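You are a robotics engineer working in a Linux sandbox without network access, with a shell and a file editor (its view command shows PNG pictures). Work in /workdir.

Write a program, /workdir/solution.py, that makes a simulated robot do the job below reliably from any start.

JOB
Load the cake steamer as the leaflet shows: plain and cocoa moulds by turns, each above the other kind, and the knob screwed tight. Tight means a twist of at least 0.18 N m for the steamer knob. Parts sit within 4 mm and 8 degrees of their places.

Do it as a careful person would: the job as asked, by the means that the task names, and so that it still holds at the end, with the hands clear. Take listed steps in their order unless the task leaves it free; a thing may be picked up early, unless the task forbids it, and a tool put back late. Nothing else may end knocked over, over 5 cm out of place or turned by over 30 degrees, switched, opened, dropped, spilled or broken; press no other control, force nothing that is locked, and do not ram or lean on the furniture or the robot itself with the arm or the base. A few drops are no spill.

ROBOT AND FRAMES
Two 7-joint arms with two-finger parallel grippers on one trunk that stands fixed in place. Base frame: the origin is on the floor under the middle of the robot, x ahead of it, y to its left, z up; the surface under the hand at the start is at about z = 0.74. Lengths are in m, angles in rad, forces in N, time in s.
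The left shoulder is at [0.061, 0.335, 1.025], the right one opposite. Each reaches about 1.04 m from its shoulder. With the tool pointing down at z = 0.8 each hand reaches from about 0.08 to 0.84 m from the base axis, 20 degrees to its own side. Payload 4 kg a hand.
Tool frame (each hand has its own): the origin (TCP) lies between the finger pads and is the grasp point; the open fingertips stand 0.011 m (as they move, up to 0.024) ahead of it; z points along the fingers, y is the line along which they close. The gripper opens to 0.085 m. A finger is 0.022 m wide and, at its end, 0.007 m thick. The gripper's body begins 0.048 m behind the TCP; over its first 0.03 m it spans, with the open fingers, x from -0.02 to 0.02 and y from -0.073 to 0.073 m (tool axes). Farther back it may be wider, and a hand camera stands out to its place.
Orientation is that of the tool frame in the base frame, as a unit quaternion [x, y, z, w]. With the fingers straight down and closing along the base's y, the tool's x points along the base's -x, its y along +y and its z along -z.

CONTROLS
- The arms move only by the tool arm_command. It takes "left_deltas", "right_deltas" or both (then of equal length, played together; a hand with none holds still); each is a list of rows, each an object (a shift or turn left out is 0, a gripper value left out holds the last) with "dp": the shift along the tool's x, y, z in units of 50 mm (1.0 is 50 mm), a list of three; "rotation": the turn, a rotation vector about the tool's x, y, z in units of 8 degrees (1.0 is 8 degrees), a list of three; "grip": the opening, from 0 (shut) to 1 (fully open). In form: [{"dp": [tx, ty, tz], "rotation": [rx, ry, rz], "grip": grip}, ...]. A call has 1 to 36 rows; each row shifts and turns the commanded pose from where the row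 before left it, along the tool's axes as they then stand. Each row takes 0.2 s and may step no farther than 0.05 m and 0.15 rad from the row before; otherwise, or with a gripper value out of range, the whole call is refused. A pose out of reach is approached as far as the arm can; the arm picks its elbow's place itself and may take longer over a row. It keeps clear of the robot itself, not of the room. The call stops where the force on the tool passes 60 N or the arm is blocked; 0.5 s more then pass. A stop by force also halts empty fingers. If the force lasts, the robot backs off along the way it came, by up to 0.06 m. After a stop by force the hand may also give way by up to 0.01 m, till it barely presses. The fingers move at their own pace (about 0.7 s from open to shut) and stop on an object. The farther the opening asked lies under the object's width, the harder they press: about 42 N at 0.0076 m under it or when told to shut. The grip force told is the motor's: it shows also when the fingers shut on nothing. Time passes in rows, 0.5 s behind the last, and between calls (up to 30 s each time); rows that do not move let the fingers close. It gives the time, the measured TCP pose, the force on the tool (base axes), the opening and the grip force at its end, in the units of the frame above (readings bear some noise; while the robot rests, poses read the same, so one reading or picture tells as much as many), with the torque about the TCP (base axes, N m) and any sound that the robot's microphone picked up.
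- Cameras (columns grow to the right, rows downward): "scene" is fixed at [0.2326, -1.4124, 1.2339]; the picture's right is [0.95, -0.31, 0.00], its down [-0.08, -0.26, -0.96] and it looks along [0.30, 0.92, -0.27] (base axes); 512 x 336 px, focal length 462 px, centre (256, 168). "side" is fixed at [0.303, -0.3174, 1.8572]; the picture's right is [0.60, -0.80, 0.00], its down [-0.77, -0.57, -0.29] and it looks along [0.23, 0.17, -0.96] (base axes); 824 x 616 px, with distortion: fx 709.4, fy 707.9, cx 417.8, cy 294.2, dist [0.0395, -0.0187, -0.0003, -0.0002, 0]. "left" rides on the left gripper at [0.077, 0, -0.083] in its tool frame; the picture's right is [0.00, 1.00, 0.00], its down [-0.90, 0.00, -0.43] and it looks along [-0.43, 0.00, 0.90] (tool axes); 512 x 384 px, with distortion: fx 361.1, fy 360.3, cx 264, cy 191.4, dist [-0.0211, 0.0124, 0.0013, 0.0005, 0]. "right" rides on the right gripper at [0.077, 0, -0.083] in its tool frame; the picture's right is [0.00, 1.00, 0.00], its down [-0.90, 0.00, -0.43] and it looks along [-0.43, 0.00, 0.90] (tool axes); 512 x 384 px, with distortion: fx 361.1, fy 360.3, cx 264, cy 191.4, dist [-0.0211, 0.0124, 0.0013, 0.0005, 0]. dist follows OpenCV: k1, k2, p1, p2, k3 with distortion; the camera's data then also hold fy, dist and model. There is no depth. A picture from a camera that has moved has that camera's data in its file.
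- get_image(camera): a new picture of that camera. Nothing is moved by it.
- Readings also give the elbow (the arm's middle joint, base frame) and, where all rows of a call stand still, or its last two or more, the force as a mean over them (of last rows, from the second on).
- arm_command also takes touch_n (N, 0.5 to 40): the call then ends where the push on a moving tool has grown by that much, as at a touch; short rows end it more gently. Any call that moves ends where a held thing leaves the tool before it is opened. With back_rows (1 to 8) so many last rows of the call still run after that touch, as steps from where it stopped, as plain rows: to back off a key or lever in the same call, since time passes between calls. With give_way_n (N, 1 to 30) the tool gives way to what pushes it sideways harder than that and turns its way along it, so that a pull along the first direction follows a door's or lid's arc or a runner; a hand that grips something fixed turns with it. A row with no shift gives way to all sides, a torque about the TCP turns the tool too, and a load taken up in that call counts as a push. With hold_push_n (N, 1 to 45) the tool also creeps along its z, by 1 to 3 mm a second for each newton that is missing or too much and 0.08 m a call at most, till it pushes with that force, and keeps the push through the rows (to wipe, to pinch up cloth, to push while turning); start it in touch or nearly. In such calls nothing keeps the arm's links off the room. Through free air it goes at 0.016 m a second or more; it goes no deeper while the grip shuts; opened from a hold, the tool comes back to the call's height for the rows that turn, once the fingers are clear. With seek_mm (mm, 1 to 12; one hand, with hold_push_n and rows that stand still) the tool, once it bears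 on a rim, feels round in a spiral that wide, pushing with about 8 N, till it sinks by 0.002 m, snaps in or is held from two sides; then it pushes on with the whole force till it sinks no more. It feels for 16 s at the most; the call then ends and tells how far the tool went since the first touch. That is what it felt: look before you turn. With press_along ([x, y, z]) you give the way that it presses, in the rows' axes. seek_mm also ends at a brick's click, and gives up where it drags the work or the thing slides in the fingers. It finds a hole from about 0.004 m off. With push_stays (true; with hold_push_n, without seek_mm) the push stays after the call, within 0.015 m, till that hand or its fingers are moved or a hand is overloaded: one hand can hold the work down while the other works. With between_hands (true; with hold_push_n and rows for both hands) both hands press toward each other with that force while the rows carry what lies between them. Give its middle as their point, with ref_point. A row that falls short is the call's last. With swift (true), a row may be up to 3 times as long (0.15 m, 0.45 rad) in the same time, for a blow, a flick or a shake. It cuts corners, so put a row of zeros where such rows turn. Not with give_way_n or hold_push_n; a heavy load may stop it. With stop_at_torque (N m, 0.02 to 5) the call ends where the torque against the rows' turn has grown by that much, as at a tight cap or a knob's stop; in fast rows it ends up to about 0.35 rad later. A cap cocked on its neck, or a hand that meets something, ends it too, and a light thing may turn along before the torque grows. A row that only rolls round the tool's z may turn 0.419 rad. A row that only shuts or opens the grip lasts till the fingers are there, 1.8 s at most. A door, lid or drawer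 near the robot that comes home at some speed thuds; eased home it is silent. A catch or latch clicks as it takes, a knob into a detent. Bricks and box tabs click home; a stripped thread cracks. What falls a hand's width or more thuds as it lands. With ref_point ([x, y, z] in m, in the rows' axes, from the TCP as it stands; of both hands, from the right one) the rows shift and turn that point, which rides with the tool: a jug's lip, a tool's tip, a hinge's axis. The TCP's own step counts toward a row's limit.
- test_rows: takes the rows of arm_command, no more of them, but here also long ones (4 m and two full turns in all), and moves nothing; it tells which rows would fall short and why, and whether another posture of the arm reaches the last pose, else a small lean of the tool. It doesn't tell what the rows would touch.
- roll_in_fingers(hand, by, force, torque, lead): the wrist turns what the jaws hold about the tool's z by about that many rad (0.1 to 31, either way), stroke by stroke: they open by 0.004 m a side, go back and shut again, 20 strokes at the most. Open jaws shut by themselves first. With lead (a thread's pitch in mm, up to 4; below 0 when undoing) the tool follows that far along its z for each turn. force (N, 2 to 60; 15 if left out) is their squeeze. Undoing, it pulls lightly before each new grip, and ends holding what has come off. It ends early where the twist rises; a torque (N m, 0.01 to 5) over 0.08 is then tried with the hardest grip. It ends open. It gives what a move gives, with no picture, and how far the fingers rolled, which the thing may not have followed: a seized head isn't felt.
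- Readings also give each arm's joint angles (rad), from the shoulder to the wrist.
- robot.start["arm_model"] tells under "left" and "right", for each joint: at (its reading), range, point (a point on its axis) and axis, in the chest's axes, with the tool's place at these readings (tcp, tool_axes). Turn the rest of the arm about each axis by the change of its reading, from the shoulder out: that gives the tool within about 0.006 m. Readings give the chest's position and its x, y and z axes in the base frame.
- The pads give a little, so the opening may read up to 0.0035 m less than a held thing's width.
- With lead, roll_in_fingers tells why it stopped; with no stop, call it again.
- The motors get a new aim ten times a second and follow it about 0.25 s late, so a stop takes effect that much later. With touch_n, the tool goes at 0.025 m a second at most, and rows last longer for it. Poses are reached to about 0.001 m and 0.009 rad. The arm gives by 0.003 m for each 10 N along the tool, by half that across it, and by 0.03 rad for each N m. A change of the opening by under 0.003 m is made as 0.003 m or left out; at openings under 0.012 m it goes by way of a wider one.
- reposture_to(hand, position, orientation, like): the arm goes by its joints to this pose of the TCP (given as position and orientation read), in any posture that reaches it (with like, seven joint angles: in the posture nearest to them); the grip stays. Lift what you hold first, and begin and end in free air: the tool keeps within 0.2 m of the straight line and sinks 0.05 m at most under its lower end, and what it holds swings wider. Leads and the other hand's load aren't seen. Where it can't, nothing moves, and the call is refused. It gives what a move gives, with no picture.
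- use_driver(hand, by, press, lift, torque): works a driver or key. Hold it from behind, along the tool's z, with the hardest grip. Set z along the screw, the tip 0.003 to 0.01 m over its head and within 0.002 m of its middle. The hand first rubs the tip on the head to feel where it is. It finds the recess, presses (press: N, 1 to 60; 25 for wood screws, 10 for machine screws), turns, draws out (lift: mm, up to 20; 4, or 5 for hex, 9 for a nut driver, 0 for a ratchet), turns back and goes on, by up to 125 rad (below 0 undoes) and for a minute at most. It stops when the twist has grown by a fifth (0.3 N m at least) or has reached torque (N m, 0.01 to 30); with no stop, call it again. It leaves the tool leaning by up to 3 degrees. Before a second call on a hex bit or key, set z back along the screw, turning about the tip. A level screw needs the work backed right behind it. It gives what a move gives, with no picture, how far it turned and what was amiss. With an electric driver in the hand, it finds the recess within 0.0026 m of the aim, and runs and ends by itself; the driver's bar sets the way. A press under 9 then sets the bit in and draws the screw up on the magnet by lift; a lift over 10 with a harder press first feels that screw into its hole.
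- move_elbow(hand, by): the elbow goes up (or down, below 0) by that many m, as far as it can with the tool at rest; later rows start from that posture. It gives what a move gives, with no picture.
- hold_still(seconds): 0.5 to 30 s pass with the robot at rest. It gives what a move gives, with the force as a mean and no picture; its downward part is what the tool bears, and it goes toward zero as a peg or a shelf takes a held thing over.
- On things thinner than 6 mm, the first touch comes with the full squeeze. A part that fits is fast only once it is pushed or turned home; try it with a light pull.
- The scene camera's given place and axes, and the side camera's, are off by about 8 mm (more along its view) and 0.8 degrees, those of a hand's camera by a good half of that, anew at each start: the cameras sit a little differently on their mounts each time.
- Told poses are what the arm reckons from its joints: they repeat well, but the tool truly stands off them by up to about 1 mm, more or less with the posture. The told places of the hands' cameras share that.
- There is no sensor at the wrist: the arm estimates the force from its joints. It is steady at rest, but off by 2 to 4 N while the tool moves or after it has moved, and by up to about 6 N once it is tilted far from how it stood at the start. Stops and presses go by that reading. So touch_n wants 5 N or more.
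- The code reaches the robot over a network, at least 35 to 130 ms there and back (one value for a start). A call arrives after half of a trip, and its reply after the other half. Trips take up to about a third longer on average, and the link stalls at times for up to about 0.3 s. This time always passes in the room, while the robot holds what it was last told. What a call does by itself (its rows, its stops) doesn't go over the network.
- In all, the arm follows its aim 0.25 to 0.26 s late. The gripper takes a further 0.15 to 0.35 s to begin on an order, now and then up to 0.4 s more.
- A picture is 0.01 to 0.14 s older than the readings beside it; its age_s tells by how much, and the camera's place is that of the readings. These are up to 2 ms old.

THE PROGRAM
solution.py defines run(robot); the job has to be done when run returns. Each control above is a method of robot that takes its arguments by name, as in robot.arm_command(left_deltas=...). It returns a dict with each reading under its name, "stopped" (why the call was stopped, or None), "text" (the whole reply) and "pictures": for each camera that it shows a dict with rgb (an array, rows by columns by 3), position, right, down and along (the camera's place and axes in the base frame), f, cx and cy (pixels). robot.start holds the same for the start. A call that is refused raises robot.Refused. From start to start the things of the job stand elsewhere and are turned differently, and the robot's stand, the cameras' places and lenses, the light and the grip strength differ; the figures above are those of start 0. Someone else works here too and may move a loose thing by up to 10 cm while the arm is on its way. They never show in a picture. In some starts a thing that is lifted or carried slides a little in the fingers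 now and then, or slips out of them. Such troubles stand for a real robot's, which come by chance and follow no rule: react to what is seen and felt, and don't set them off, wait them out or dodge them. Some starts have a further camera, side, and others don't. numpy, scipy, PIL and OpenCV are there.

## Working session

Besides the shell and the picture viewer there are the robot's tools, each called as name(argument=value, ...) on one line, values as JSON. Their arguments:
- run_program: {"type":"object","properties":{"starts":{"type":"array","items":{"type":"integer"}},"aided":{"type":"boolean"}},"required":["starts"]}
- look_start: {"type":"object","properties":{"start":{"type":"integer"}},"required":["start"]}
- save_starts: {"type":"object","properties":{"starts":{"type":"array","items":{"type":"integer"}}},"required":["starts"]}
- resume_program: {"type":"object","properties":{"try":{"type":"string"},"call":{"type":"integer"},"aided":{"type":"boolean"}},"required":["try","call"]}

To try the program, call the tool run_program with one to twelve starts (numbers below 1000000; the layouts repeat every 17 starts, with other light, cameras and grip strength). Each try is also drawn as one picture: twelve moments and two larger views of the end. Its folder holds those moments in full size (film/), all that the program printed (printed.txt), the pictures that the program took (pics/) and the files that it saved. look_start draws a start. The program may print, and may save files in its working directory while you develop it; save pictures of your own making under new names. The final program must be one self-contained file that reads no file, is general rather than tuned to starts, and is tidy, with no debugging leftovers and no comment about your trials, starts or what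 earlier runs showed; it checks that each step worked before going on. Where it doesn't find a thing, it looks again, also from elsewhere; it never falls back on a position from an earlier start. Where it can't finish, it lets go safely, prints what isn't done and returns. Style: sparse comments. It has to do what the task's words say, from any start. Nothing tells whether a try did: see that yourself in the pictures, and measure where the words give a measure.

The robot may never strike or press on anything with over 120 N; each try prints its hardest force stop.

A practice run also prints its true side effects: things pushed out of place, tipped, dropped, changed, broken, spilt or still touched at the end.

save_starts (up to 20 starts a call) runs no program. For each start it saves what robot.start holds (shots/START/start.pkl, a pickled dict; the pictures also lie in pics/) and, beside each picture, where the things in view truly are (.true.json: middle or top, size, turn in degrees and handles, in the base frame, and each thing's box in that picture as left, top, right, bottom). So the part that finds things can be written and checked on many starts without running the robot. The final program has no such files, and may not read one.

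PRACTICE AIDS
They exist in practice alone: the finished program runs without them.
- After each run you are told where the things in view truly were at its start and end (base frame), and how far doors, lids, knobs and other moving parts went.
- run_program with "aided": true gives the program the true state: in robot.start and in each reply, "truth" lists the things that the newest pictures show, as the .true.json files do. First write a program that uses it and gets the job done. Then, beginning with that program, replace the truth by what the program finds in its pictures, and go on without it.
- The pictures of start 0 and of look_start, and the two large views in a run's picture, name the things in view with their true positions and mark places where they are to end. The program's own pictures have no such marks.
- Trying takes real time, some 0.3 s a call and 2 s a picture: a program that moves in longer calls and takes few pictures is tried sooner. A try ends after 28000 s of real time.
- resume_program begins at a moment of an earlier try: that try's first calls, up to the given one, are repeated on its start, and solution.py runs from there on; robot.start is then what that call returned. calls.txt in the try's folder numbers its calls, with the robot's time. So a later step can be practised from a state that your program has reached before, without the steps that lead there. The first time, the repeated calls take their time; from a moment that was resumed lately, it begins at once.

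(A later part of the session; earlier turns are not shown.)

```bash
cd /workdir && cat src/c_vision.py
```

```text
def outline(thing, eye):
    """Points on the part's edges, the edges' directions, and the points moved just off the part."""
    eye = (eye - thing.p) @ thing.R
    step = max(np.linalg.norm(eye) / 90, 0.0012)
    across = unit(np.cross(eye, UP))
    found = []
    for solid in thing.solids:
        if solid.rough:
            continue
        for x, y, radius in ((0, 0, -solid.radius),) + solid.holes:
            out = circle(int(2 * np.pi * abs(radius) / step) + 10)
            if thing.fallen:
                out = out[abs(out @ across) < 0.9 * np.linalg.norm(eye) / level(eye)]
            for z in (solid.bottom, solid.top) if solid.top - solid.bottom > 0.001 else (solid.top,):
                points = [x, y, z] + abs(radius) * out
                off = np.sign(eye[2] - z) * UP - np.sign(radius) * out
                found.append((points, np.cross(UP, out), points + 0.0002 * off))
        if solid.top - solid.bottom > 0.01 and level(eye) > 0.4 * abs(eye[2]):
            for out in (across, -across):
                points = np.arange(solid.bottom + step, solid.top - step, step)[:, None] * UP + solid.radius * out
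                found.append((points, 0 * points + UP, points + 0.0005 * out))
    points, directions, loosened = (np.vstack(part) @ thing.R.T for part in zip(*found))
    return points + thing.p, directions, loosened + thing.p


def hidden(points, eye, things):
    blocked = np.zeros(len(points), bool)
    for thing in things:
        start = (points - thing.p) @ thing.R
        way = (eye - thing.p) @ thing.R - start
        nearest = -(start[:, :2] * way[:, :2]).sum(1) / (level(way) ** 2 + 1e-12)
        for solid in thing.solids:
            span = np.sort(np.clip(([solid.bottom, solid.top] - start[:, 2:]) / way[:, 2:], 0, 1), 1)
            closest = start + np.clip(nearest, *span.T)[:, None] * way
            hit = (span[:, 1] > span[:, 0]) & (level(closest) < solid.radius)
            if hit.any():
                ends = start[:, None] + span[..., None] * way[:, None]
                for x, y, radius in solid.holes:
                    hit &= level(ends - [x, y, 0]).max(1) > radius
                blocked |= hit
    return blocked


class Fingers:
    """The wide open fingers, whose edges show where the camera sits on the hand."""
    LINES = np.array([[[10.2, 44.0, 8.55], [10.2, 49.0, 8.55]],
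                      [[5.2, 42.2, 9.65], [-6.8, 42.2, 9.65]],
                      [[-10.5, 42.5, 4.35], [-10.5, 42.5, -9.65]],
                      [[10.2, 49.95, 7.35], [10.2, 49.95, -19.65]],
                      [[10.2, 44.8, 7.35], [10.2, 44.8, -21.65]]]) / 1000

    def __init__(self, arm):
        self.p, self.R = arm.p, arm.R

    def outline(self):
        lines = np.vstack([self.LINES, self.LINES * [1, -1, 1]]) @ self.R.T
        points = np.linspace(lines[:, 0], lines[:, 1], 10).reshape(-1, 3)
        return self.p + points, np.tile(lines[:, 1] - lines[:, 0], (10, 1))


def edge_field(image, seen):
    """Each pixel's edge as a complex number, up to 1 long, at twice the angle of its normal."""
    gx, gy = (cv2.Sobel(image, cv2.CV_32F, *d, scale=0.125) for d in ((1, 0), (0, 1)))
    field = ((gx + 1j * gy) ** 2).sum(2)
    return field * seen / (abs(field) + 16)


Edges = namedtuple('Edges', 'points slope miss found')


class View:
    """A picture from a hand's camera, which stands at p with the axes R (right, down, along)."""

    def __init__(self, picture, arm):
        self.image = cv2.GaussianBlur(picture['rgb'].astype(np.float32), (0, 0), 0.6)
        self.focal = np.array([picture['f'], picture.get('fy', picture['f'])])
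        self.centre = np.array([picture['cx'], picture['cy']]) - 0.5
        self.dist = picture.get('dist', np.zeros(5))
        axes = Rotation.from_matrix(np.array([picture[k] for k in ('right', 'down', 'along')]).T).as_matrix()
        self.p, self.R = picture['position'] + axes @ arm.mount[:3], axes @ turn(arm.mount[3:])
        self.fingers = Fingers(arm)
        self.open = np.ones(self.image.shape[:2], np.uint8)
        for box in finger_boxes(arm.opening):
            corners = np.stack(np.meshgrid(box[:2], box[2:4], box[4:]), -1).reshape(-1, 3)
            self.blot(self.open, arm.p + corners @ arm.R.T)
        self.open = cv2.erode(self.open, np.ones((7, 7), np.uint8), borderValue=0)

    def project(self, points):
        q = (points - self.p) @ self.R
        x, y = np.moveaxis(np.clip(q[..., :2] / np.maximum(q[..., 2:], 0.005), -1.5, 1.5), -1, 0)
        k1, k2, p1, p2, k3 = self.dist
        r2 = x * x + y * y
        scale = 1 + r2 * (k1 + r2 * (k2 + r2 * k3))
        bent = [x * scale + 2 * p1 * x * y + p2 * (r2 + 2 * x * x), y * scale + p1 * (r2 + 2 * y * y) + 2 * p2 * x * y]
        return np.stack(bent, -1) * self.focal + self.centre

    def blot(self, mask, points):
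        cv2.fillConvexPoly(mask, cv2.convexHull(np.round(self.project(points)).astype(np.int32)), 0)

    def ground(self, pixel, z):
        ray = self.R @ np.r_[(pixel - self.centre) / self.focal, 1]
        return self.p + ray * (self.p[2] - z) / max(-ray[2], 0.5)

    def sample(self, pixels):
        return cv2.remap(self.image, pixels.astype(np.float32), None, cv2.INTER_CUBIC, borderMode=cv2.BORDER_REPLICATE)

    def shows(self, pixels):
        return cv2.remap(self.open, pixels.astype(np.float32), None, cv2.INTER_NEAREST) > 0

    def colours(self, points, scene):
        pixels = self.project(points)[None]
        return self.sample(pixels)[self.shows(pixels) & ~hidden(points, self.p, scene)]

    def edges(self, thing, scene, reach):
        """By how many pixels the picture's edges miss the part's, and how that changes as it moves."""
        if thing is self.fingers:
            return self.trace(*thing.outline(), reach)
        points, directions, loosened = outline(thing, self.p)
        keep = self.shows(self.project(points)[None])[0]
        if keep.any():
            keep[keep] = ~hidden(loosened[keep], self.p, scene)
        if not keep.any():
            return Edges(np.zeros((0, 3)), np.zeros((0, 3)), np.zeros(0), np.zeros(0, bool))
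        return self.trace(points[keep], directions[keep], reach, self.shows)

    def trace(self, points, directions, reach, shows=lambda pixels: True):
        pixels = self.project(points)
        slopes = (self.project(points[:, None] + 1e-5 * np.eye(3)) - pixels[:, None]) / 1e-5
        along = unit(np.einsum('ni,nij->nj', directions, slopes))
        normal = along[:, ::-1] * [1, -1]
        ticks = np.arange(-reach - 1, reach + 1.1, 0.5)
        probes = pixels[:, None] + ticks[:, None] * normal[:, None]
        lanes = [self.sample(probes + k * along[:, None]) for k in (-1.5, 0, 1.5)]
        profile = sum(lanes) / 3
        step = np.linalg.norm(profile[:, 2:] - profile[:, :-2], axis=2)
        skew = np.linalg.norm(lanes[2] - lanes[0], axis=2)[:, 2:-2] / 3
        before, at, after = step[:, :-2], step[:, 1:-1], step[:, 2:]
        faintest = np.clip(0.07 * profile[:, 2:-2].mean(2), 2.5, 5) + 1.5 * skew
        peak = (at >= before) & (at > after) & (at > faintest) & shows(probes[:, 2:-2])
        best = np.argmax(peak * np.sqrt(at) * np.exp(-0.7 * (ticks[2:-2] / reach) ** 2), 1)
        before, at, after, peak = (v[np.arange(len(best)), best] for v in (before, at, after, peak))
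        miss = ticks[2:-2][best] + 0.25 * np.clip((before - after) / (before - 2 * at + after - 1e-6), -1, 1)
        return Edges(points, np.einsum('nij,nj->ni', slopes, normal), miss, peak)

    def rings(self, z, radii, floor):
        """Places at that height that look like the middle of such circles, as (score, point)."""
        corners = [[u, v, 1] @ self.R.T for u in (-0.72, 0.72) for v in (-0.54, 0.54)]
        spots = np.array([self.p + d * (self.p[2] - z) / max(-d[2], 0.5) for d in corners])[:, :2]
        low, high = spots.min(0) - 0.5 * radii[0], spots.max(0) + 0.5 * radii[0]
        x, y = np.meshgrid(*(np.arange(a, b, 0.001) for a, b in zip(low, high)))
        grid = np.stack([x, y, 0 * x + z], -1)
        pixels = self.project(grid)
        seen = self.shows(pixels)
        field = edge_field(self.sample(pixels), seen)
        ticks = np.arange(-int(1000 * radii[0]) - 3, int(1000 * radii[0]) + 4)
        offset = ticks[None] + 1j * ticks[:, None]
        band = sum(np.exp(-(abs(offset) - 1000 * r) ** 2) for r in radii)
        band /= band.sum()
        score = fftconvolve(field, band * np.exp(-2j * np.angle(offset)), 'same').real
        score = (score / np.maximum(fftconvolve(seen, band, 'same'), 0.6)).astype(np.float32)
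        peaks = (score > floor) & (score == cv2.dilate(score, np.ones((13, 13), np.uint8)))
        return list(zip(score[peaks], grid[peaks]))


class Freedom:
    """Lets some parts, or some cameras, move as one body by about these amounts (m and degrees)."""

    def __init__(self, movers, shift, swing=0, pivot=None, axes=np.eye(3)):
        self.movers, self.axes = movers, axes
        self.pivot = movers[0].p.copy() if pivot is None else pivot
        self.scale = np.r_[np.ones(3) * shift, np.ones(3) * swing * DEG]
        self.moved = np.zeros(6)

    def effect(self, view, thing, edges):
        if (thing in self.movers) == (view in self.movers):
            return np.zeros((len(edges.points), 6))
        if view in self.movers:
            slope, pivot, axes = -edges.slope, view.p, view.R
        else:
            slope, pivot, axes = edges.slope, self.pivot, self.axes
        return np.c_[slope @ axes, np.cross(edges.points - pivot, slope) @ axes] * self.scale

    def apply(self, step):
        self.moved += step
        shift, swing = np.reshape(step * self.scale, (2, 3))
        for mover in self.movers:
            pivot, axes = (mover.p, mover.R) if isinstance(mover, View) else (self.pivot, self.axes)
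            rotation = turn(axes @ swing)
            mover.p, mover.R = pivot + rotation @ (mover.p - pivot) + axes @ shift, rotation @ mover.R
        self.pivot = self.pivot + self.axes @ shift


def adjust(views, things, freedoms, scene=(), reaches=(8, 5, 3, 2, 2), trust=1, fingers=False):
    """Moves parts and cameras within their freedoms until the edges agree."""
    scene = list(scene) + [t for t in things if t not in scene]
    for reach in reaches:
        effects, misses = [], []
        for view in views:
            for thing in things + [view.fingers] * fingers:
                edges = view.edges(thing, scene, reach)
                effects.append(np.hstack([f.effect(view, thing, edges) for f in freedoms])[edges.found])
                misses.append(edges.miss[edges.found])
        effect, miss = np.vstack(effects), np.concatenate(misses)
        moved = np.concatenate([f.moved for f in freedoms])
        step, spread = 0 * moved, 0.2 * reach
        for width in spread * np.array([8, 4, 2, 1.5, 1, 1, 1, 1]):
            weighted = trust * effect.T / (1 + ((miss - effect @ step) / width) ** 2) / max(spread, 1)
            step = np.linalg.solve(weighted @ effect + np.eye(len(step)), weighted @ miss - moved)
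        for freedom, part in zip(freedoms, step.reshape(-1, 6)):
            freedom.apply(part)


def support(views, thing, scene=()):
    """The share of the part's edges in sight that the pictures show, and how many points are in sight."""
    scene = [thing] + [t for t in scene if t is not thing]
    edges = [view.edges(thing, scene, 1.5) for view in views]
    count = sum(len(e.found) for e in edges)
    return sum((e.found & (abs(e.miss) < 1.2)).sum() for e in edges) / max(count, 1), count


def spot(view, kind, heights, floor=0.3):
    """Upright parts of that kind that the view suggests, with their foot at one of the heights; best first."""
    solid = SHAPES[kind].solids[0 if kind in PLATES else -1]
    radii = [solid.radius] + [r for x, y, r in solid.holes if x == 0]
    rings = sorted((ring for z in heights for ring in view.rings(z + solid.top, radii, floor)), key=lambda r: -r[0])
    found = []
    for _, point in rings:
        if all(level(point - t.p) > 0.6 * t.radius for t in found):
            found.append(Thing(kind, point - solid.top * UP))
    if solid.holes is HOLES:
        for thing in found[:3]:
            holes = [(score, complex(*(point - thing.p)[:2]))
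                     for score, point in view.rings(thing.p[2] + solid.top, [HOLES[0][2]], 0.2)]
            votes = sum(-score * (d / abs(d)) ** 4 for score, d in holes if abs(abs(d) - 0.0523) < 0.005)
            thing.R = turn(UP * np.angle(votes) / 4)
    return found[:3] if kind in PLATES else found


def apart(thing, others):
    return all(level(thing.middle - t.middle) > 0.8 * (thing.radius + t.radius) for t in others)


def spot_fallen(view, kind, room):
    """Toppled parts of that kind that the view suggests beside the known ones; best first."""
    free = view.open.copy()
    for thing in room.things():
        hull = np.vstack([circle(16) * (s.radius + 0.002) + UP * z for s in thing.solids for z in (s.bottom, s.top)])
        view.blot(free, thing.p + hull @ thing.R.T)
    field = np.pad(gaussian_filter(edge_field(view.image, free), 1.3), 200).astype(np.complex64)
    stride = [1, field.shape[1]]
    tile = np.array(list(product(range(-32, 32, 2), repeat=2)))
    tips = list(product(np.arange(0, 360, 10) * DEG, np.array([65, 90] if kind in MOULDS else [90]) * DEG))
    tips += [(0, np.pi)] * (kind in MOULDS)
    found = []
    for centre in np.array(list(product(*(range(64, size - 32, 64) for size in free.shape[::-1])))):
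        point, fits = view.ground(centre, TABLE + TRAY_FLOOR / 2), []
        if not room.contains(point) or level(point - view.p) > 0.2:
            continue
        for tip in tips:
            thing = lying(kind, point, *tip)
            points, directions, loosened = outline(thing, view.p)
            keep = ~hidden(loosened, view.p, [thing])
            pixels = view.project(points[keep])
            along = unit(view.project(points[keep] + 1e-5 * directions[keep]) - pixels)
            probes = np.round(pixels + np.multiply.outer([0, -50, 50], along) + 200).astype(int) @ stride
            on, before, after = (field.take(probes[:, None] + (tile @ stride)[:, None]) * -(along @ [1, -1j]) ** 2).real
            # An edge that runs on straight belongs to something else.
            scores = (on - np.maximum(np.maximum(before, after), 0)).mean(1)
            fits.append((scores.max(), centre + tile[np.argmax(scores)], tip))
        found += [(score, lying(kind, view.ground(pixel, point[2]), *tip))
                  for score, pixel, tip in sorted(fits, key=lambda fit: -fit[0])[:2] if score > 0.12]
    return [thing for _, thing in sorted(found, key=lambda fit: -fit[0]) if apart(thing, room.things())]


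def in_holes(kind, room):
    """The ways in which a dropped mould may sit in an empty hole, upright or cocked."""
    empty = takewhile(lambda index: STEPS[index].kind in MOULDS, range(len(room.stack), len(STEPS)))
    seats = [room.seat(index).p for index in empty if kind in MOULDS]
    ways = product(seats, np.arange(0, 360, 30) * DEG, np.array([25, 45]) * DEG)
    return [Thing(kind, p) for p in seats] + [lying(kind, p + 0.004 * UP, bearing, tilt) for p, bearing, tilt in ways]


def find_stand(view):
    """The empty stand, seen by a camera whose true place is not known yet."""
    found = spot(view, 'stand', TABLE + np.arange(-0.016, 0.017, 0.004), 0.45)
    for stand in found:
        adjust([view], [stand], [Freedom([stand], 0.004, (0.5, 0.5, 3))], reaches=(4, 3, 2))
    # The tier looks much the same but lies lower.
    found = [t for t in found if support([view], t)[0] > 0.5 and t.p[2] > TABLE - 0.018]
    return max(found, key=lambda t: t.p[2], default=None)


def calibrate(views, sightings):
    """Returns the stand and the camera's true place on its mount, from sightings of the one by the other."""
    stand = Thing('stand', np.r_[np.median([t.p[:2] for t in sightings], 0), TABLE],
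                  turn(UP * np.angle(sum(np.exp(4j * t.yaw) for t in sightings)) / 4))
    mount = Freedom(views, 0.005, 0.5)
    errors = [Freedom([view, view.fingers], 0.0005, 0.04, axes=view.R) for view in views]
    for view, seen, error in zip(views, sightings, errors):
        error.apply(np.r_[(stand.p - seen.p) @ view.R, 0, 0, 0] / error.scale)
    freedoms = [mount, Freedom([stand], (0.02, 0.02, 0.0007), (0.03, 0.03, 3))] + errors
    adjust(views, [stand], freedoms, reaches=(5, 4, 3))
    freedoms += [Freedom([view.fingers], 0.0002, 0.3) for view in views]
    adjust(views, [stand], freedoms, reaches=(8, 6, 4, 3, 2, 2), fingers=True)
    shown = min(support(views, stand)[0], np.mean([support([view], view.fingers)[0] for view in views]))
    sound = shown > 0.6 and max(abs(error.moved).max() for error in errors) < 5
    return (stand, mount.moved * mount.scale) if sound else None


def kind_by_colour(views, thing, scene):
    """What the part is, given its shape and the colour of its top; None if the two don't agree."""
    if thing.kind in PLATES or thing.fallen:
        return thing.kind
    top = thing.shape.solids[-1]
    bore = top.holes[0][2] if top.holes else 0
    points = np.vstack([circle(16) * (bore + (top.radius - bore) * k) for k in (0.3, 0.5, 0.7)])
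    points = thing.p + (points + UP * (top.top + 0.0005)) @ thing.R.T
    colours = np.vstack([view.colours(points, scene) for view in views])
    if len(colours) < 10:
        return None
    red, green, blue = np.median(colours, 0)
    if thing.kind in MOULDS:
        yellow = green - blue > 0.5 * (red - blue)
        return None if max(red, green) < 1.04 * blue else 'plain' if yellow else 'cocoa'
    if thing.kind == 'sleeve':
        return 'sleeve' if green < 0.5 * red else None
    grey = 0.72 * red < blue < 1.3 * red
    return thing.kind if grey and (thing.kind == 'spacer' or green < 150) else None


def rate(views, thing, scene):
    """How well the part shows in the views, from 0 to 1, in both shape and colour."""
    share, count = support(views, thing, scene)
    kind = kind_by_colour(views, thing, scene)
    thing.kind = kind or thing.kind
    return share * count / (count + 8) if kind and count > 25 else 0


def examine(views, thing, scene):
    views = [copy(view) for view in views]
    freedoms = [Freedom([thing], (0.003, 0.003, 0.0015), (2, 2, 4) if thing.fallen else (0, 0, 3), thing.middle)]
    freedoms += [Freedom([view], 0.0006) for view in views if len(views) > 1]
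    adjust(views, [thing], freedoms, scene, reaches=(5, 3, 2, 2) if thing.fallen else (3, 2, 2))
    return rate(views, thing, scene)


def best_fit(view, thing, scene, starts, shift, swing, axes=np.eye(3)):
    """A copy of the part, fitted from the best of the starts (in shares of its freedom), and its support."""
    fits = []
    for start in starts:
        guess = thing.copy()
        freedom = Freedom([guess], shift, swing, thing.p + thing.R[:, 2] * thing.shape.hold, axes)
        freedom.apply(np.array(start, float))
        adjust([view], [guess], [freedom], scene, reaches=(4, 3, 2, 2), trust=0.3)
        share = support([view], guess, scene)[0]
        fits.append((share - 0.01 * freedom.moved @ freedom.moved, share, guess))
    return max(fits, key=lambda fit: fit[0])[:0:-1]


def recognise(views, scene):
    """The loose parts that stand in the views, the surest first."""
    found = []
    for kinds in (('tier', 'cover'), ('plain',), ('sleeve', 'knob', 'spacer')):
        tried = []
        for kind in kinds:
            for thing in (t for view in views for t in spot(view, kind, [TABLE + TRAY_FLOOR / 2], 0.5)):
                known = any(t.shape is thing.shape and level(t.p - thing.p) < 0.0015 for t in tried)
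                if not known and apart(thing, found + scene[:1]):
                    thing.score = examine([v for v in views if level(v.p - thing.p) < 0.3], thing, scene)
                    tried.append(thing)
        for thing in sorted(tried, key=lambda t: -t.score):
            if thing.score > (0.58 if thing.kind in MOULDS else 0.5) and apart(thing, found):
                found.append(thing)
    return sorted(found, key=lambda t: -t.score)


def recognise_fallen(views, kind, room):
    """A list with the surest dropped part of that kind, if several views show one."""
    found = [thing for view in views for thing in spot_fallen(view, kind, room)[:8]] + in_holes(kind, room)
    for thing in found:
        near = [view for view in views if level(view.p - thing.p) < 0.25]
        thing.score = examine(near, thing, room.things()) * (support(near, thing, room.things())[1] > 200)
    return sorted((t for t in found if t.score > 0.55 and room.contains(t.p)), key=lambda t: -t.score)[:1]


NUDGES = [np.zeros(6)] + [sign * 1.3 * np.eye(6)[k] for k in range(3) for sign in (1, -1)]


def refind(view, thing, scene):
    """The loose part as the view shows it at its known place, or None."""
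    scene = [t for t in scene if t is not thing]
    seen = best_fit(view, thing, scene, NUDGES, 0.0012, (0, 0, 1 + 2 * thing.fallen))[0]
    seen.score = rate([view], seen, scene)
    return seen if seen.score > (0.35 if thing.kind == 'knob' else 0.45) and seen.kind == thing.kind else None


def fit_stack(views, room, scene=()):
    """Fits the steamer, as far as it is built, to the views; returns the support of its top plate."""
    room.settle()
    parts = [room.stand] + room.stack
    freedoms = [Freedom(parts, (0.003, 0.003, 0.001), (0, 0, 3))]
    if len(room.stack) > TIER:
        freedoms.append(Freedom(room.stack[TIER:TIER + 5], 0.0003, (2, 2, 2)))
    for thing in room.stack:
        if thing.kind != 'tier':
            freedoms.append(Freedom([thing], 0.0007 if thing.kind in MOULDS else 0.0004,
                                    (1, 1, 0) if thing.kind == 'cover' else 0))
    adjust(views, parts, freedoms, scene)
    return support(views, room.top_plate(), parts + list(scene))


def follow_turn(view, room):
    """Turns the model with the steamer, going by its lower moulds."""
    trials = []
    for angle in np.array([0, -6, -12]) * DEG:
        trial = deepcopy(room)
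        for plate in (trial.stand, trial.stack[TIER]):
            plate.R = turn(UP * angle) @ plate.R
        fit_stack([view], trial)
        shown = [np.prod(support([view], mould, trial.things())) for mould in trial.stack[:4]]
        trials.append((sum(shown), trial.stand, trial.stack))
    _, room.stand, room.stack = max(trials, key=lambda trial: trial[0])


def fit_load(view, arm, scene):
    """Finds how the part sits in the fingers: as taken, slid down, or tipped. Returns its support."""
    load, axes = arm.load(), turn(UP * arm.pose[3])
    sunk = [(0, 0, z, 0, 0, 0) for z in (-2, -1.5, -1, -0.5)]
    tipped = [(x, 0, z, 0, swing, 0) for x in (-1, 0, 1) for z in (-1.5, -0.7, 0) for swing in (-1, 0, 1)]
    best, share = None, -1
    for starts, shift, swing, lead in ((NUDGES, (0.0008, 0.0003, 0.0008), (0.2, 0.4, 1), 0),
                                       (sunk, (0.001, 0.0003, 0.004), (0.2, 0.4, 1), 0.2),
                                       (tipped, (0.004, 0.0003, 0.004), (0.3, 6, 4), 0.25)):
        seen, shown = best_fit(view, load, scene, starts, shift, swing, axes)
        if shown > share + lead:
            best, share = seen, shown
    arm.take(best)
    return share
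```

```bash
cd /workdir && cat src/d_job.py
```

```text
# Where to look for loose parts: ahead of the robot, aside from the stand, and the camera's lean and roll.
SIGHTS = [[(0.72, d, -25, 110) for d in (0.07, 0.2, 0.33, 0.45)]
          + [(0.5, d, -25, 110) for d in (0.45, 0.33, 0.2, 0.07)],
          [(0.33, d, -25, 110) for d in (0.05, 0.25, 0.45)] + [(x, 0.55, -25, 110) for x in (0.5, 0.7)]
          + [(0.82, d, -25, 180) for d in (0.35, 0.2, 0.05)],
          [(x, d, -10, 180) for x in (0.45, 0.62, 0.78) for d in (0.13, 0.27, 0.4)]]
# Offsets at which to try a part that doesn't go in, with a fresh look before each group.
PROBES = [0 * circle(1), 0.0018 * circle(6), np.vstack([0 * circle(1), 0.0031 * circle(12)[1::2]])]


class Job:
    def __init__(self, robot):
        self.robot = robot
        self.arms = [Arm(robot, 'left'), Arm(robot, 'right')]
        self.room = Room()
        self.plan = None
        self.tight, self.twist = False, 0

    def other(self, arm):
        return self.arms[arm is self.arms[0]]

    def check(self, arm, stopped):
        if stopped:
            raise Trouble(f'the {arm.name} hand stopped on its way: {stopped}')

    def go(self, arm, goal):
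        route = self.room.route(arm, goal)
        if route is None:
            raise Trouble(f'the {arm.name} hand has no clear way')
        self.check(arm, arm.move(*route))

    def park(self, arm):
        if np.linalg.norm((arm.pose - arm.home) * [1, 1, 1, 0.01, 0.01]) > 0.01:
            self.go(arm, arm.home)
        if abs(arm.joints[0] + arm.joints[2] - POSTURE[0]) > 1.5 or abs(arm.joints[4]) > 0.6:
            arm.reposture()

    def look_at(self, arm, target, distance, lean, roll):
        """A view of the target, or None if the hand can't get one."""
        self.park(self.other(arm))
        pose = self.room.vantage(arm, np.array(target), distance, lean * DEG, roll * DEG)
        if pose is None or self.room.route(arm, pose) is None:
            return None
        if arm.opening < 0.08:
            arm.grip(0.085)
        self.go(arm, pose)
        return arm.look()

    def look_across(self, arm):
        """A view of the steamer from the arm's own side, which leaves the other arm room to work."""
        heading, lean = 285 * DEG * arm.side, 30 * DEG
        tcp = self.room.stand.p + 0.07 * UP - attitude(heading, lean) @ (EYE + 0.42 * GAZE)
        if np.linalg.norm(arm.p - tcp) > 0.02:
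            self.go(arm, np.r_[tcp, heading, lean])
        return arm.look()

    def find_stand(self, arm):
        for x, y in ((0.6, -0.05), (0.6, 0.12), (0.6, -0.22), (0.45, 0), (0.7, 0)):
            view = self.look_at(arm, (x, y, TABLE + 0.03), 0.40, -15, 90)
            stand = view and find_stand(view)
            if stand:
                return stand
        raise Trouble('the stand was not found')

    def calibrate(self, arm):
        """Finds the stand, and with it where the hand's camera truly sits."""
        if self.room.stand is None:
            self.room.stand = self.find_stand(arm)
        target = np.r_[self.room.stand.p[:2], TABLE + 0.032]
        views = [self.look_at(arm, target, *way) for way in
                 ((0.31, 10, 25), (0.31, 10, 90), (0.33, -25, 110), (0.33, -25, 180), (0.33, -25, 250))]
        seen = [(view, stand) for view in views if view for stand in [find_stand(view)] if stand]
        result = len(seen) >= 4 and calibrate(*map(list, zip(*seen)))
        if not result:
            self.room.stand = None
            raise Trouble(f'the {arm.name} camera could not be calibrated')
        self.room.stand, arm.mount = result
        arm.calibrated = True

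    def find_steamer(self):
        """Looks from high up for the steamer, which may have been moved and may hold one more part."""
        room = self.room
        for arm in sorted(self.arms, key=lambda arm: level(arm.shoulder - room.stand.p)):
            for roll in (90, 180):
                view = self.look_at(arm, room.top_plate().p, 0.38, -20, roll)
                for model in (room, room.grown()) if view else ():
                    plate = model.top_plate()
                    for seen in spot(view, plate.kind, [plate.p[2]]):
                        trial = deepcopy(model)
                        trial.stand.p += seen.p - plate.p
                        if not room.stack:
                            trial.stand.R = seen.R
                        if level(seen.p - plate.p) < 0.15 and fit_stack([view], trial)[0] > 0.6:
                            room.stand, room.stack = trial.stand, trial.stack[:len(room.stack)]
                            return
        raise Trouble('the steamer was not found again')

    def locate(self, view, room, scene=()):
        """Checks that the steamer is still in its place, and fits the model to it."""
        before = room.stand.p.copy()
        if fit_stack([view], room, scene)[0] < 0.4 or level(room.stand.p - before) > 0.007:
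            room.stand.p = before
            room.settle()
            raise Trouble('the steamer is not where it was')

    def from_above(self, arm):
        top = np.r_[self.room.stand.p[:2], TABLE + ROD_TOP]
        return self.look_at(arm, top, 0.17, -25, arm.side * (arm.pose[3] - arm.bearing(top)) / DEG)

    def shows_seated(self, arm):
        """Whether the last part of the stack is seen in its seat, from above or from either side."""
        room, kind = self.room, self.room.stack[-1].kind
        looks = [(self.other(arm), self.look_across, 0.48), (arm, self.look_across, 0.48)]
        # From above, the rod hides a spacer, and a cocked mould looks much like a seated one.
        if kind != 'spacer':
            looks.insert(0, (arm, self.from_above, 0.82 if kind in MOULDS else 0.7))
        for hand, look, enough in looks:
            view, trial = look(hand), deepcopy(room)
            if view and fit_stack([view], trial)[0] > 0.4 and level(trial.stand.p - room.stand.p) < 0.007:
                share, count = support([view], trial.stack[-1], trial.things())
                if share > enough and count > 12:
                    room.stand, room.stack[:] = trial.stand, trial.stack
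                    return True
        return False

    def enter(self, arm):
        """Counts the next step as done if its part is seen in its seat."""
        room, seated = self.room, False
        room.stack.append(room.seat(len(room.stack)))
        try:
            seated = self.shows_seated(arm)
        finally:
            if seated:
                self.plan, room.tried = None, []
            else:
                room.stack.pop()
        return seated

    def missing(self):
        needed = Counter(step.kind for step in STEPS[len(self.room.stack):])
        return needed - Counter(thing.kind for thing in self.room.loose)

    def survey(self):
        room, views = self.room, []
        for sights in SIGHTS:
            for arm in self.arms:
                views += [self.look_at(arm, (x, room.stand.p[1] + arm.side * d, TABLE + 0.01), 0.31, lean, roll)
                          for x, d, lean, roll in sights]
            room.loose = recognise([view for view in views if view], [room.stand] + room.stack)
            if not self.missing():
                break
        room.fence()
        for kind in self.missing().elements():
            if kind not in PLATES:
                room.loose += recognise_fallen([view for view in views if view], kind, room)
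                room.fence()

    def free_hands(self):
        """Puts back what is held, and takes the hands straight up out of the work."""
        for arm in self.arms:
            if arm.squeeze > 3 and not arm.held:
                arm.grip(arm.opening + 0.012)
            if arm.held:
                load = arm.load()
                arm.move(arm.lifted(max(self.room.rise(load), 0) if load.p[2] < TABLE + ROD_TOP else 0), speed=0.05)
                self.set_down(arm, self.plan.thing, self.plan.pick[3])
            if arm.p[2] < TABLE + 0.22:
                arm.move(arm.lifted(TABLE + 0.22 - arm.p[2]), speed=0.08)

    def take_stock(self):
        """Finds out afresh where everything is."""
        room = self.room
        self.free_hands()
        if all(arm.calibrated for arm in self.arms):
            self.find_steamer()
        for arm in self.arms:
            if not arm.calibrated:
                self.calibrate(arm)
        # A part that has left the fingers may be in its seat after all.
        if self.plan:
            self.enter(self.plan.arm)
        if len(room.stack) < len(STEPS):
            self.survey()
        if not self.missing():
            self.plan = None

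    def pick(self, plan):
        arm, thing, room = plan.arm, plan.thing, self.room
        shape = thing.shape
        self.park(self.other(arm))
        arm.grip(shape.width + 0.03)
        self.go(arm, raised(plan.pick, room.rise(thing)))
        seen = refind(arm.look(), thing, room.things())
        if seen is None:
            raise Trouble(f'the {thing.kind} is no longer where it was')
        heading, lean = plan.pick[3:]
        if thing.fallen:
            pose = slant_pose(seen, heading, lean + thing.slant(heading))
        else:
            pose = grip_pose(shape, seen.p, heading, lean)
        thing.p, thing.R = seen.p, seen.R
        arm.grip(shape.width + 0.012)
        self.check(arm, arm.move(raised(pose, 0.04), speed=0.08))
        if arm.feel(pose, speed=0.025) > 0.003:
            raise Trouble(f'the fingers met something at the {thing.kind}')
        arm.grip(shape.width - SQUEEZE.get(thing.kind, 0.012))
        if not arm.holds(shape):
            raise Trouble(f'the {thing.kind} is not in the fingers')
        arm.take(thing)
        arm.held.p[1] = 0
        self.plan = plan
        room.loose.remove(thing)
        if thing.kind in MOULDS and not thing.fallen:
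            room.vacant.append(thing.p)
        self.check(arm, arm.move(raised(pose, room.rise(thing)), speed=0.08))

    def release(self, arm, seat):
        width, arm.held = arm.held.shape.width, None
        arm.play([arm.pose], pressing=True)
        arm.grip(width + 0.006)
        self.check(arm, arm.move(arm.lifted(self.room.rise(seat)), speed=0.1))

    def set_down(self, arm, spot, heading):
        self.go(arm, raised(arm.pose_for(spot, heading), self.room.rise(spot)))
        fit_load(arm.look(), arm, self.room.things())
        pose = arm.pose_for(spot, heading)
        arm.move(raised(pose, self.room.rise(spot)), speed=0.05)
        if arm.feel(raised(pose, -0.003), speed=0.025) > 0.012:
            raise Trouble(f'something is in the way of setting the {spot.kind} down')
        self.room.loose.append(spot)
        self.plan = None
        self.release(arm, spot)

    def shift(self, thing, spots):
        """Moves the part to the easiest of the spots; False if there is no way to any."""
        plan = self.room.best_plan(self.arms, [thing], spots)
        if plan:
            self.room.tried.append((plan.arm.name, plan.pick[4]))
            self.pick(plan)
            self.set_down(plan.arm, plan.seat, plan.place[3])
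        return plan is not None

    def relay(self, thing, later):
        """Moves a part to a vacant spot from which it can be put into that room's next seat."""
        room, seats = self.room, [later.seat(len(later.stack))]
        return self.shift(thing, [t for t in room.free_spots(thing)
                                  if level(t.p - room.stand.p) > 0.2 and later.best_plan(self.arms, [t], seats)])

    def stand_up(self, thing):
        """Sets a fallen part on its foot, if need be after laying it down another way; False if there is no room."""
        room = self.room
        free = room.free_spots(thing)
        here = Thing(thing.kind, np.r_[thing.middle[:2], thing.ground])
        spots = free + [here] if thing.ground < TABLE + TRAY_RIM else free
        if self.shift(thing, spots):
            return True
        if thing.kind in ('spacer', 'sleeve'):
            thing.p, thing.R = 2 * thing.middle - thing.p, thing.R * [1, -1, -1]
            if self.shift(thing, spots):
                return True
        for spot in free:
            ways = [lying(thing.kind, spot.p, bearing) for bearing in np.arange(0, 360, 30) * DEG]
            plans = [room.best_plan(self.arms, [way], [spot]) for way in ways]
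            if self.shift(thing, [plan.thing for plan in plans if plan and plan.cost < 2]):
                return self.shift(room.loose[-1], [spot])
        return False

    def make_way(self):
        """Picks up what has fallen, and moves aside any part that the growing steamer would come to shut in."""
        room = self.room
        for thing in [t for t in room.loose if t.fallen]:
            beside = [t for t in room.standing() if t.kind not in PLATES and level(t.p - thing.middle) < 0.1]
            for other in sorted(beside, key=lambda t: level(t.p - thing.middle)) + [None]:
                if self.stand_up(thing) or other is None:
                    break
                self.shift(other, [t for t in room.free_spots(other) if level(t.p - thing.middle) > 0.12])
        for thing in [t for t in room.standing() if t.kind not in PLATES and level(t.p - room.stand.p) < 0.2]:
            later = room.when_needed(thing)
            plan = later.best_plan(self.arms, [thing], [later.seat(len(later.stack))])
            if plan is None or plan.cost > 3:
                self.relay(thing, later)

    def check_steamer(self, arm):
        """Looks at the steamer while the hand holds a part over it."""
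        if arm.held.kind in MOULDS:
            self.locate(arm.look(), self.room, [arm.load()])
        else:
            view = self.look_across(self.other(arm))
            self.park(self.other(arm))
            self.locate(view, deepcopy(self.room), [arm.load()])

    def start_thread(self, arm):
        """Presses and turns the knob; a light pull then tells whether the thread has taken."""
        for _ in range(2):
            arm.feel(raised(arm.pose, -0.005), speed=0.012)
            pressed = Thing('knob', arm.load().p - 0.004 * UP)
            arm.play([arm.pose_for(pressed, arm.pose[3] - k * NOTCH) for k in range(1, 6)], pressing=True)
        rest = arm.pose
        arm.play([raised(rest, 0.0035)] * 2, pressing=True)
        taken = arm.p[2] - rest[2] < 0.0018
        arm.play([rest], pressing=True)
        self.room.turned = 10 * NOTCH * taken
        return taken

    def lower(self, arm, pose, rise):
        """Whether the part goes from that far above the pose all the way into its place."""
        if arm.held.kind == 'knob':
            return arm.feel(pose, speed=0.012) < 0.003 and self.start_thread(arm)
        if arm.held.kind in MOULDS:
            if arm.feel(raised(pose, 0.0005), speed=0.025) > 0.003:
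                return False
            self.check_steamer(arm)
            return True
        return (arm.feel(raised(pose, rise - 0.038), speed=0.012) < 0.006
                and 0.0015 < arm.feel(raised(pose, -0.0045), speed=0.025) < 0.008)

    def place(self, plan):
        arm, room = plan.arm, self.room
        index, rise = len(room.stack), room.rise(plan.seat)
        self.go(arm, raised(arm.pose_for(plan.seat, plan.place[3]), rise))
        for offsets in PROBES:
            if fit_load(arm.look(), arm, room.things()) < 0.35:
                raise Trouble(f'the {arm.held.kind} sits badly in the fingers')
            self.check_steamer(arm)
            seat = room.seat(index)
            for offset in offsets:
                pose = shifted(arm.pose_for(seat, plan.place[3]), offset)
                self.check(arm, arm.move(raised(pose, rise), speed=0.05))
                if self.lower(arm, pose, rise):
                    self.release(arm, seat)
                    return
                self.check(arm, arm.move(arm.lifted(pose[2] + rise - arm.p[2]), speed=0.05))
        raise Trouble(f'the {seat.kind} does not go into its place')

    def fill(self):
        room = self.room
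        seat = room.seat(len(room.stack))
        needed = sum(step.kind == seat.kind for step in STEPS[len(room.stack):])
        things = [t for t in room.standing() if t.kind == seat.kind][:needed]
        plan = room.best_plan(self.arms, things, [seat])
        if plan is None:
            if seat.kind not in PLATES and any(self.relay(thing, room) for thing in things):
                return
            raise Trouble(f'no {seat.kind} was found within reach')
        arm = plan.arm
        room.tried.append((arm.name, plan.pick[4]))
        # Each arm stands a little off its told pose, so the one that works does the measuring.
        if seat.kind not in MOULDS and plan.place[4] < 0.4:
            self.park(self.other(arm))
            arm.grip(0.06)
            self.go(arm, raised(plan.place, room.rise(seat) + 0.01))
            self.locate(arm.look(), room)
        elif seat.kind not in MOULDS or not room.stack:
            self.locate(self.from_above(arm) or self.look_across(arm), room)
        self.pick(plan)
        self.place(plan)
        if not self.enter(arm):
            raise Trouble(f'the {seat.kind} is not seen in its place')

    def regrip(self, arm, poses):
        """Takes the knob afresh at the start of a stroke."""
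        shape = SHAPES['knob']
        arm.grip(shape.width + 0.012)
        self.check(arm, arm.play([pose for pose in poses[::-1] if pose[3] > arm.pose[3] - NOTCH / 2]))
        arm.grip(0)
        if not arm.holds(shape):
            raise Trouble('the knob is not in the fingers')

    def screw(self):
        """Runs the knob down, then turns it on by notches until it resists or takes the pressed-down stand along."""
        room, shape = self.room, SHAPES['knob']
        stroke = room.stroke(self.arms)
        if stroke is None:
            raise Trouble('no hand has room to turn the knob')
        arm, headings, lean = stroke
        room.tried.append((arm.name, lean))
        self.locate(self.from_above(arm) or self.look_across(arm), room)
        axis = room.stand.p[:2].copy()
        start = grip_pose(shape, room.stack[-1].p, headings[0], lean)
        arm.grip(shape.width + 0.012)
        self.go(arm, raised(start, 0.02))
        if arm.feel(start, speed=0.025) > 0.003:
            raise Trouble('the fingers met something at the knob')
        ahead, yaws, twists = [], [], []
        while not self.tight:
            if room.turned > (2 * TURNS + 1) * 2 * np.pi:
                raise Trouble('the knob does not get tight')
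            if not len(ahead):
                poses = grip_pose(shape, np.r_[axis, room.stack[-1].p[2]], headings, lean)
                self.regrip(arm, poses)
                ahead = poses[1:] - np.outer(headings[0] - headings[1:], [0, 0, PITCH / (2 * np.pi), 0, 0])
            count = max(int(((TURNS - 0.3) * 2 * np.pi - room.turned) / NOTCH), 1)
            step, ahead = ahead[:count], ahead[count:]
            self.check(arm, arm.play(raised(step, -0.0045 if count == 1 else -0.0015), pressing=True))
            room.turned += len(step) * NOTCH
            follow_turn(self.look_across(self.other(arm)), room)
            yaws.append(room.stand.yaw)
            if count == 1:
                twists.append(arm.torque[2])
                self.twist = np.mean(twists[-2:]) - np.median(twists)
                felt = wrap(yaws[-3:][0] - yaws[-1]) > 4 * DEG or np.mean(twists[-4:]) - np.median(twists) > 0.27
                # Joint friction can pass for a twist, so the count of turns has to agree.
                spun = wrap(yaws[-len(twists)] - yaws[-1])
                self.tight = felt and (room.turned - spun > TURNS * 2 * np.pi + 3.5 * NOTCH or spun > 12 * DEG)
        arm.grip(shape.width + 0.012)
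        self.check(arm, arm.move(arm.lifted(0.03), speed=0.1))
        room.turned = max(room.turned, TURNS * 2 * np.pi)
        self.tight = self.shows_seated(arm)
        if not self.tight:
            raise Trouble('the knob binds before it is down')

    def work(self):
        for arm in self.arms:
            arm.reposture()
        troubles, sure = Counter(), False
        while not self.tight:
            try:
                if not sure:
                    self.take_stock()
                    sure = True
                if len(self.room.stack) < len(STEPS):
                    self.make_way()
                    self.fill()
                else:
                    self.screw()
            except (Trouble, self.robot.Refused):
                sure = False
                troubles[len(self.room.stack)] += 1
                if max(troubles.values()) == 6:
                    raise

    def leave(self):
        self.free_hands()
        for arm in self.arms:
            self.park(arm)


def run(robot):
    job = Job(robot)
    for task in (job.work, job.leave):
        try:
            task()
        except Exception as trouble:
            print(f'Stopped: {trouble}.')
    if job.tight:
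        print(f'The steamer is loaded; the knob took a twist of about {job.twist:.2f} N m.')
    else:
        steps = [step.kind for step in STEPS[len(job.room.stack):]]
        print('Not done: ' + ', '.join([f'putting in the {kind}' for kind in steps] + ['screwing the knob tight']))
```

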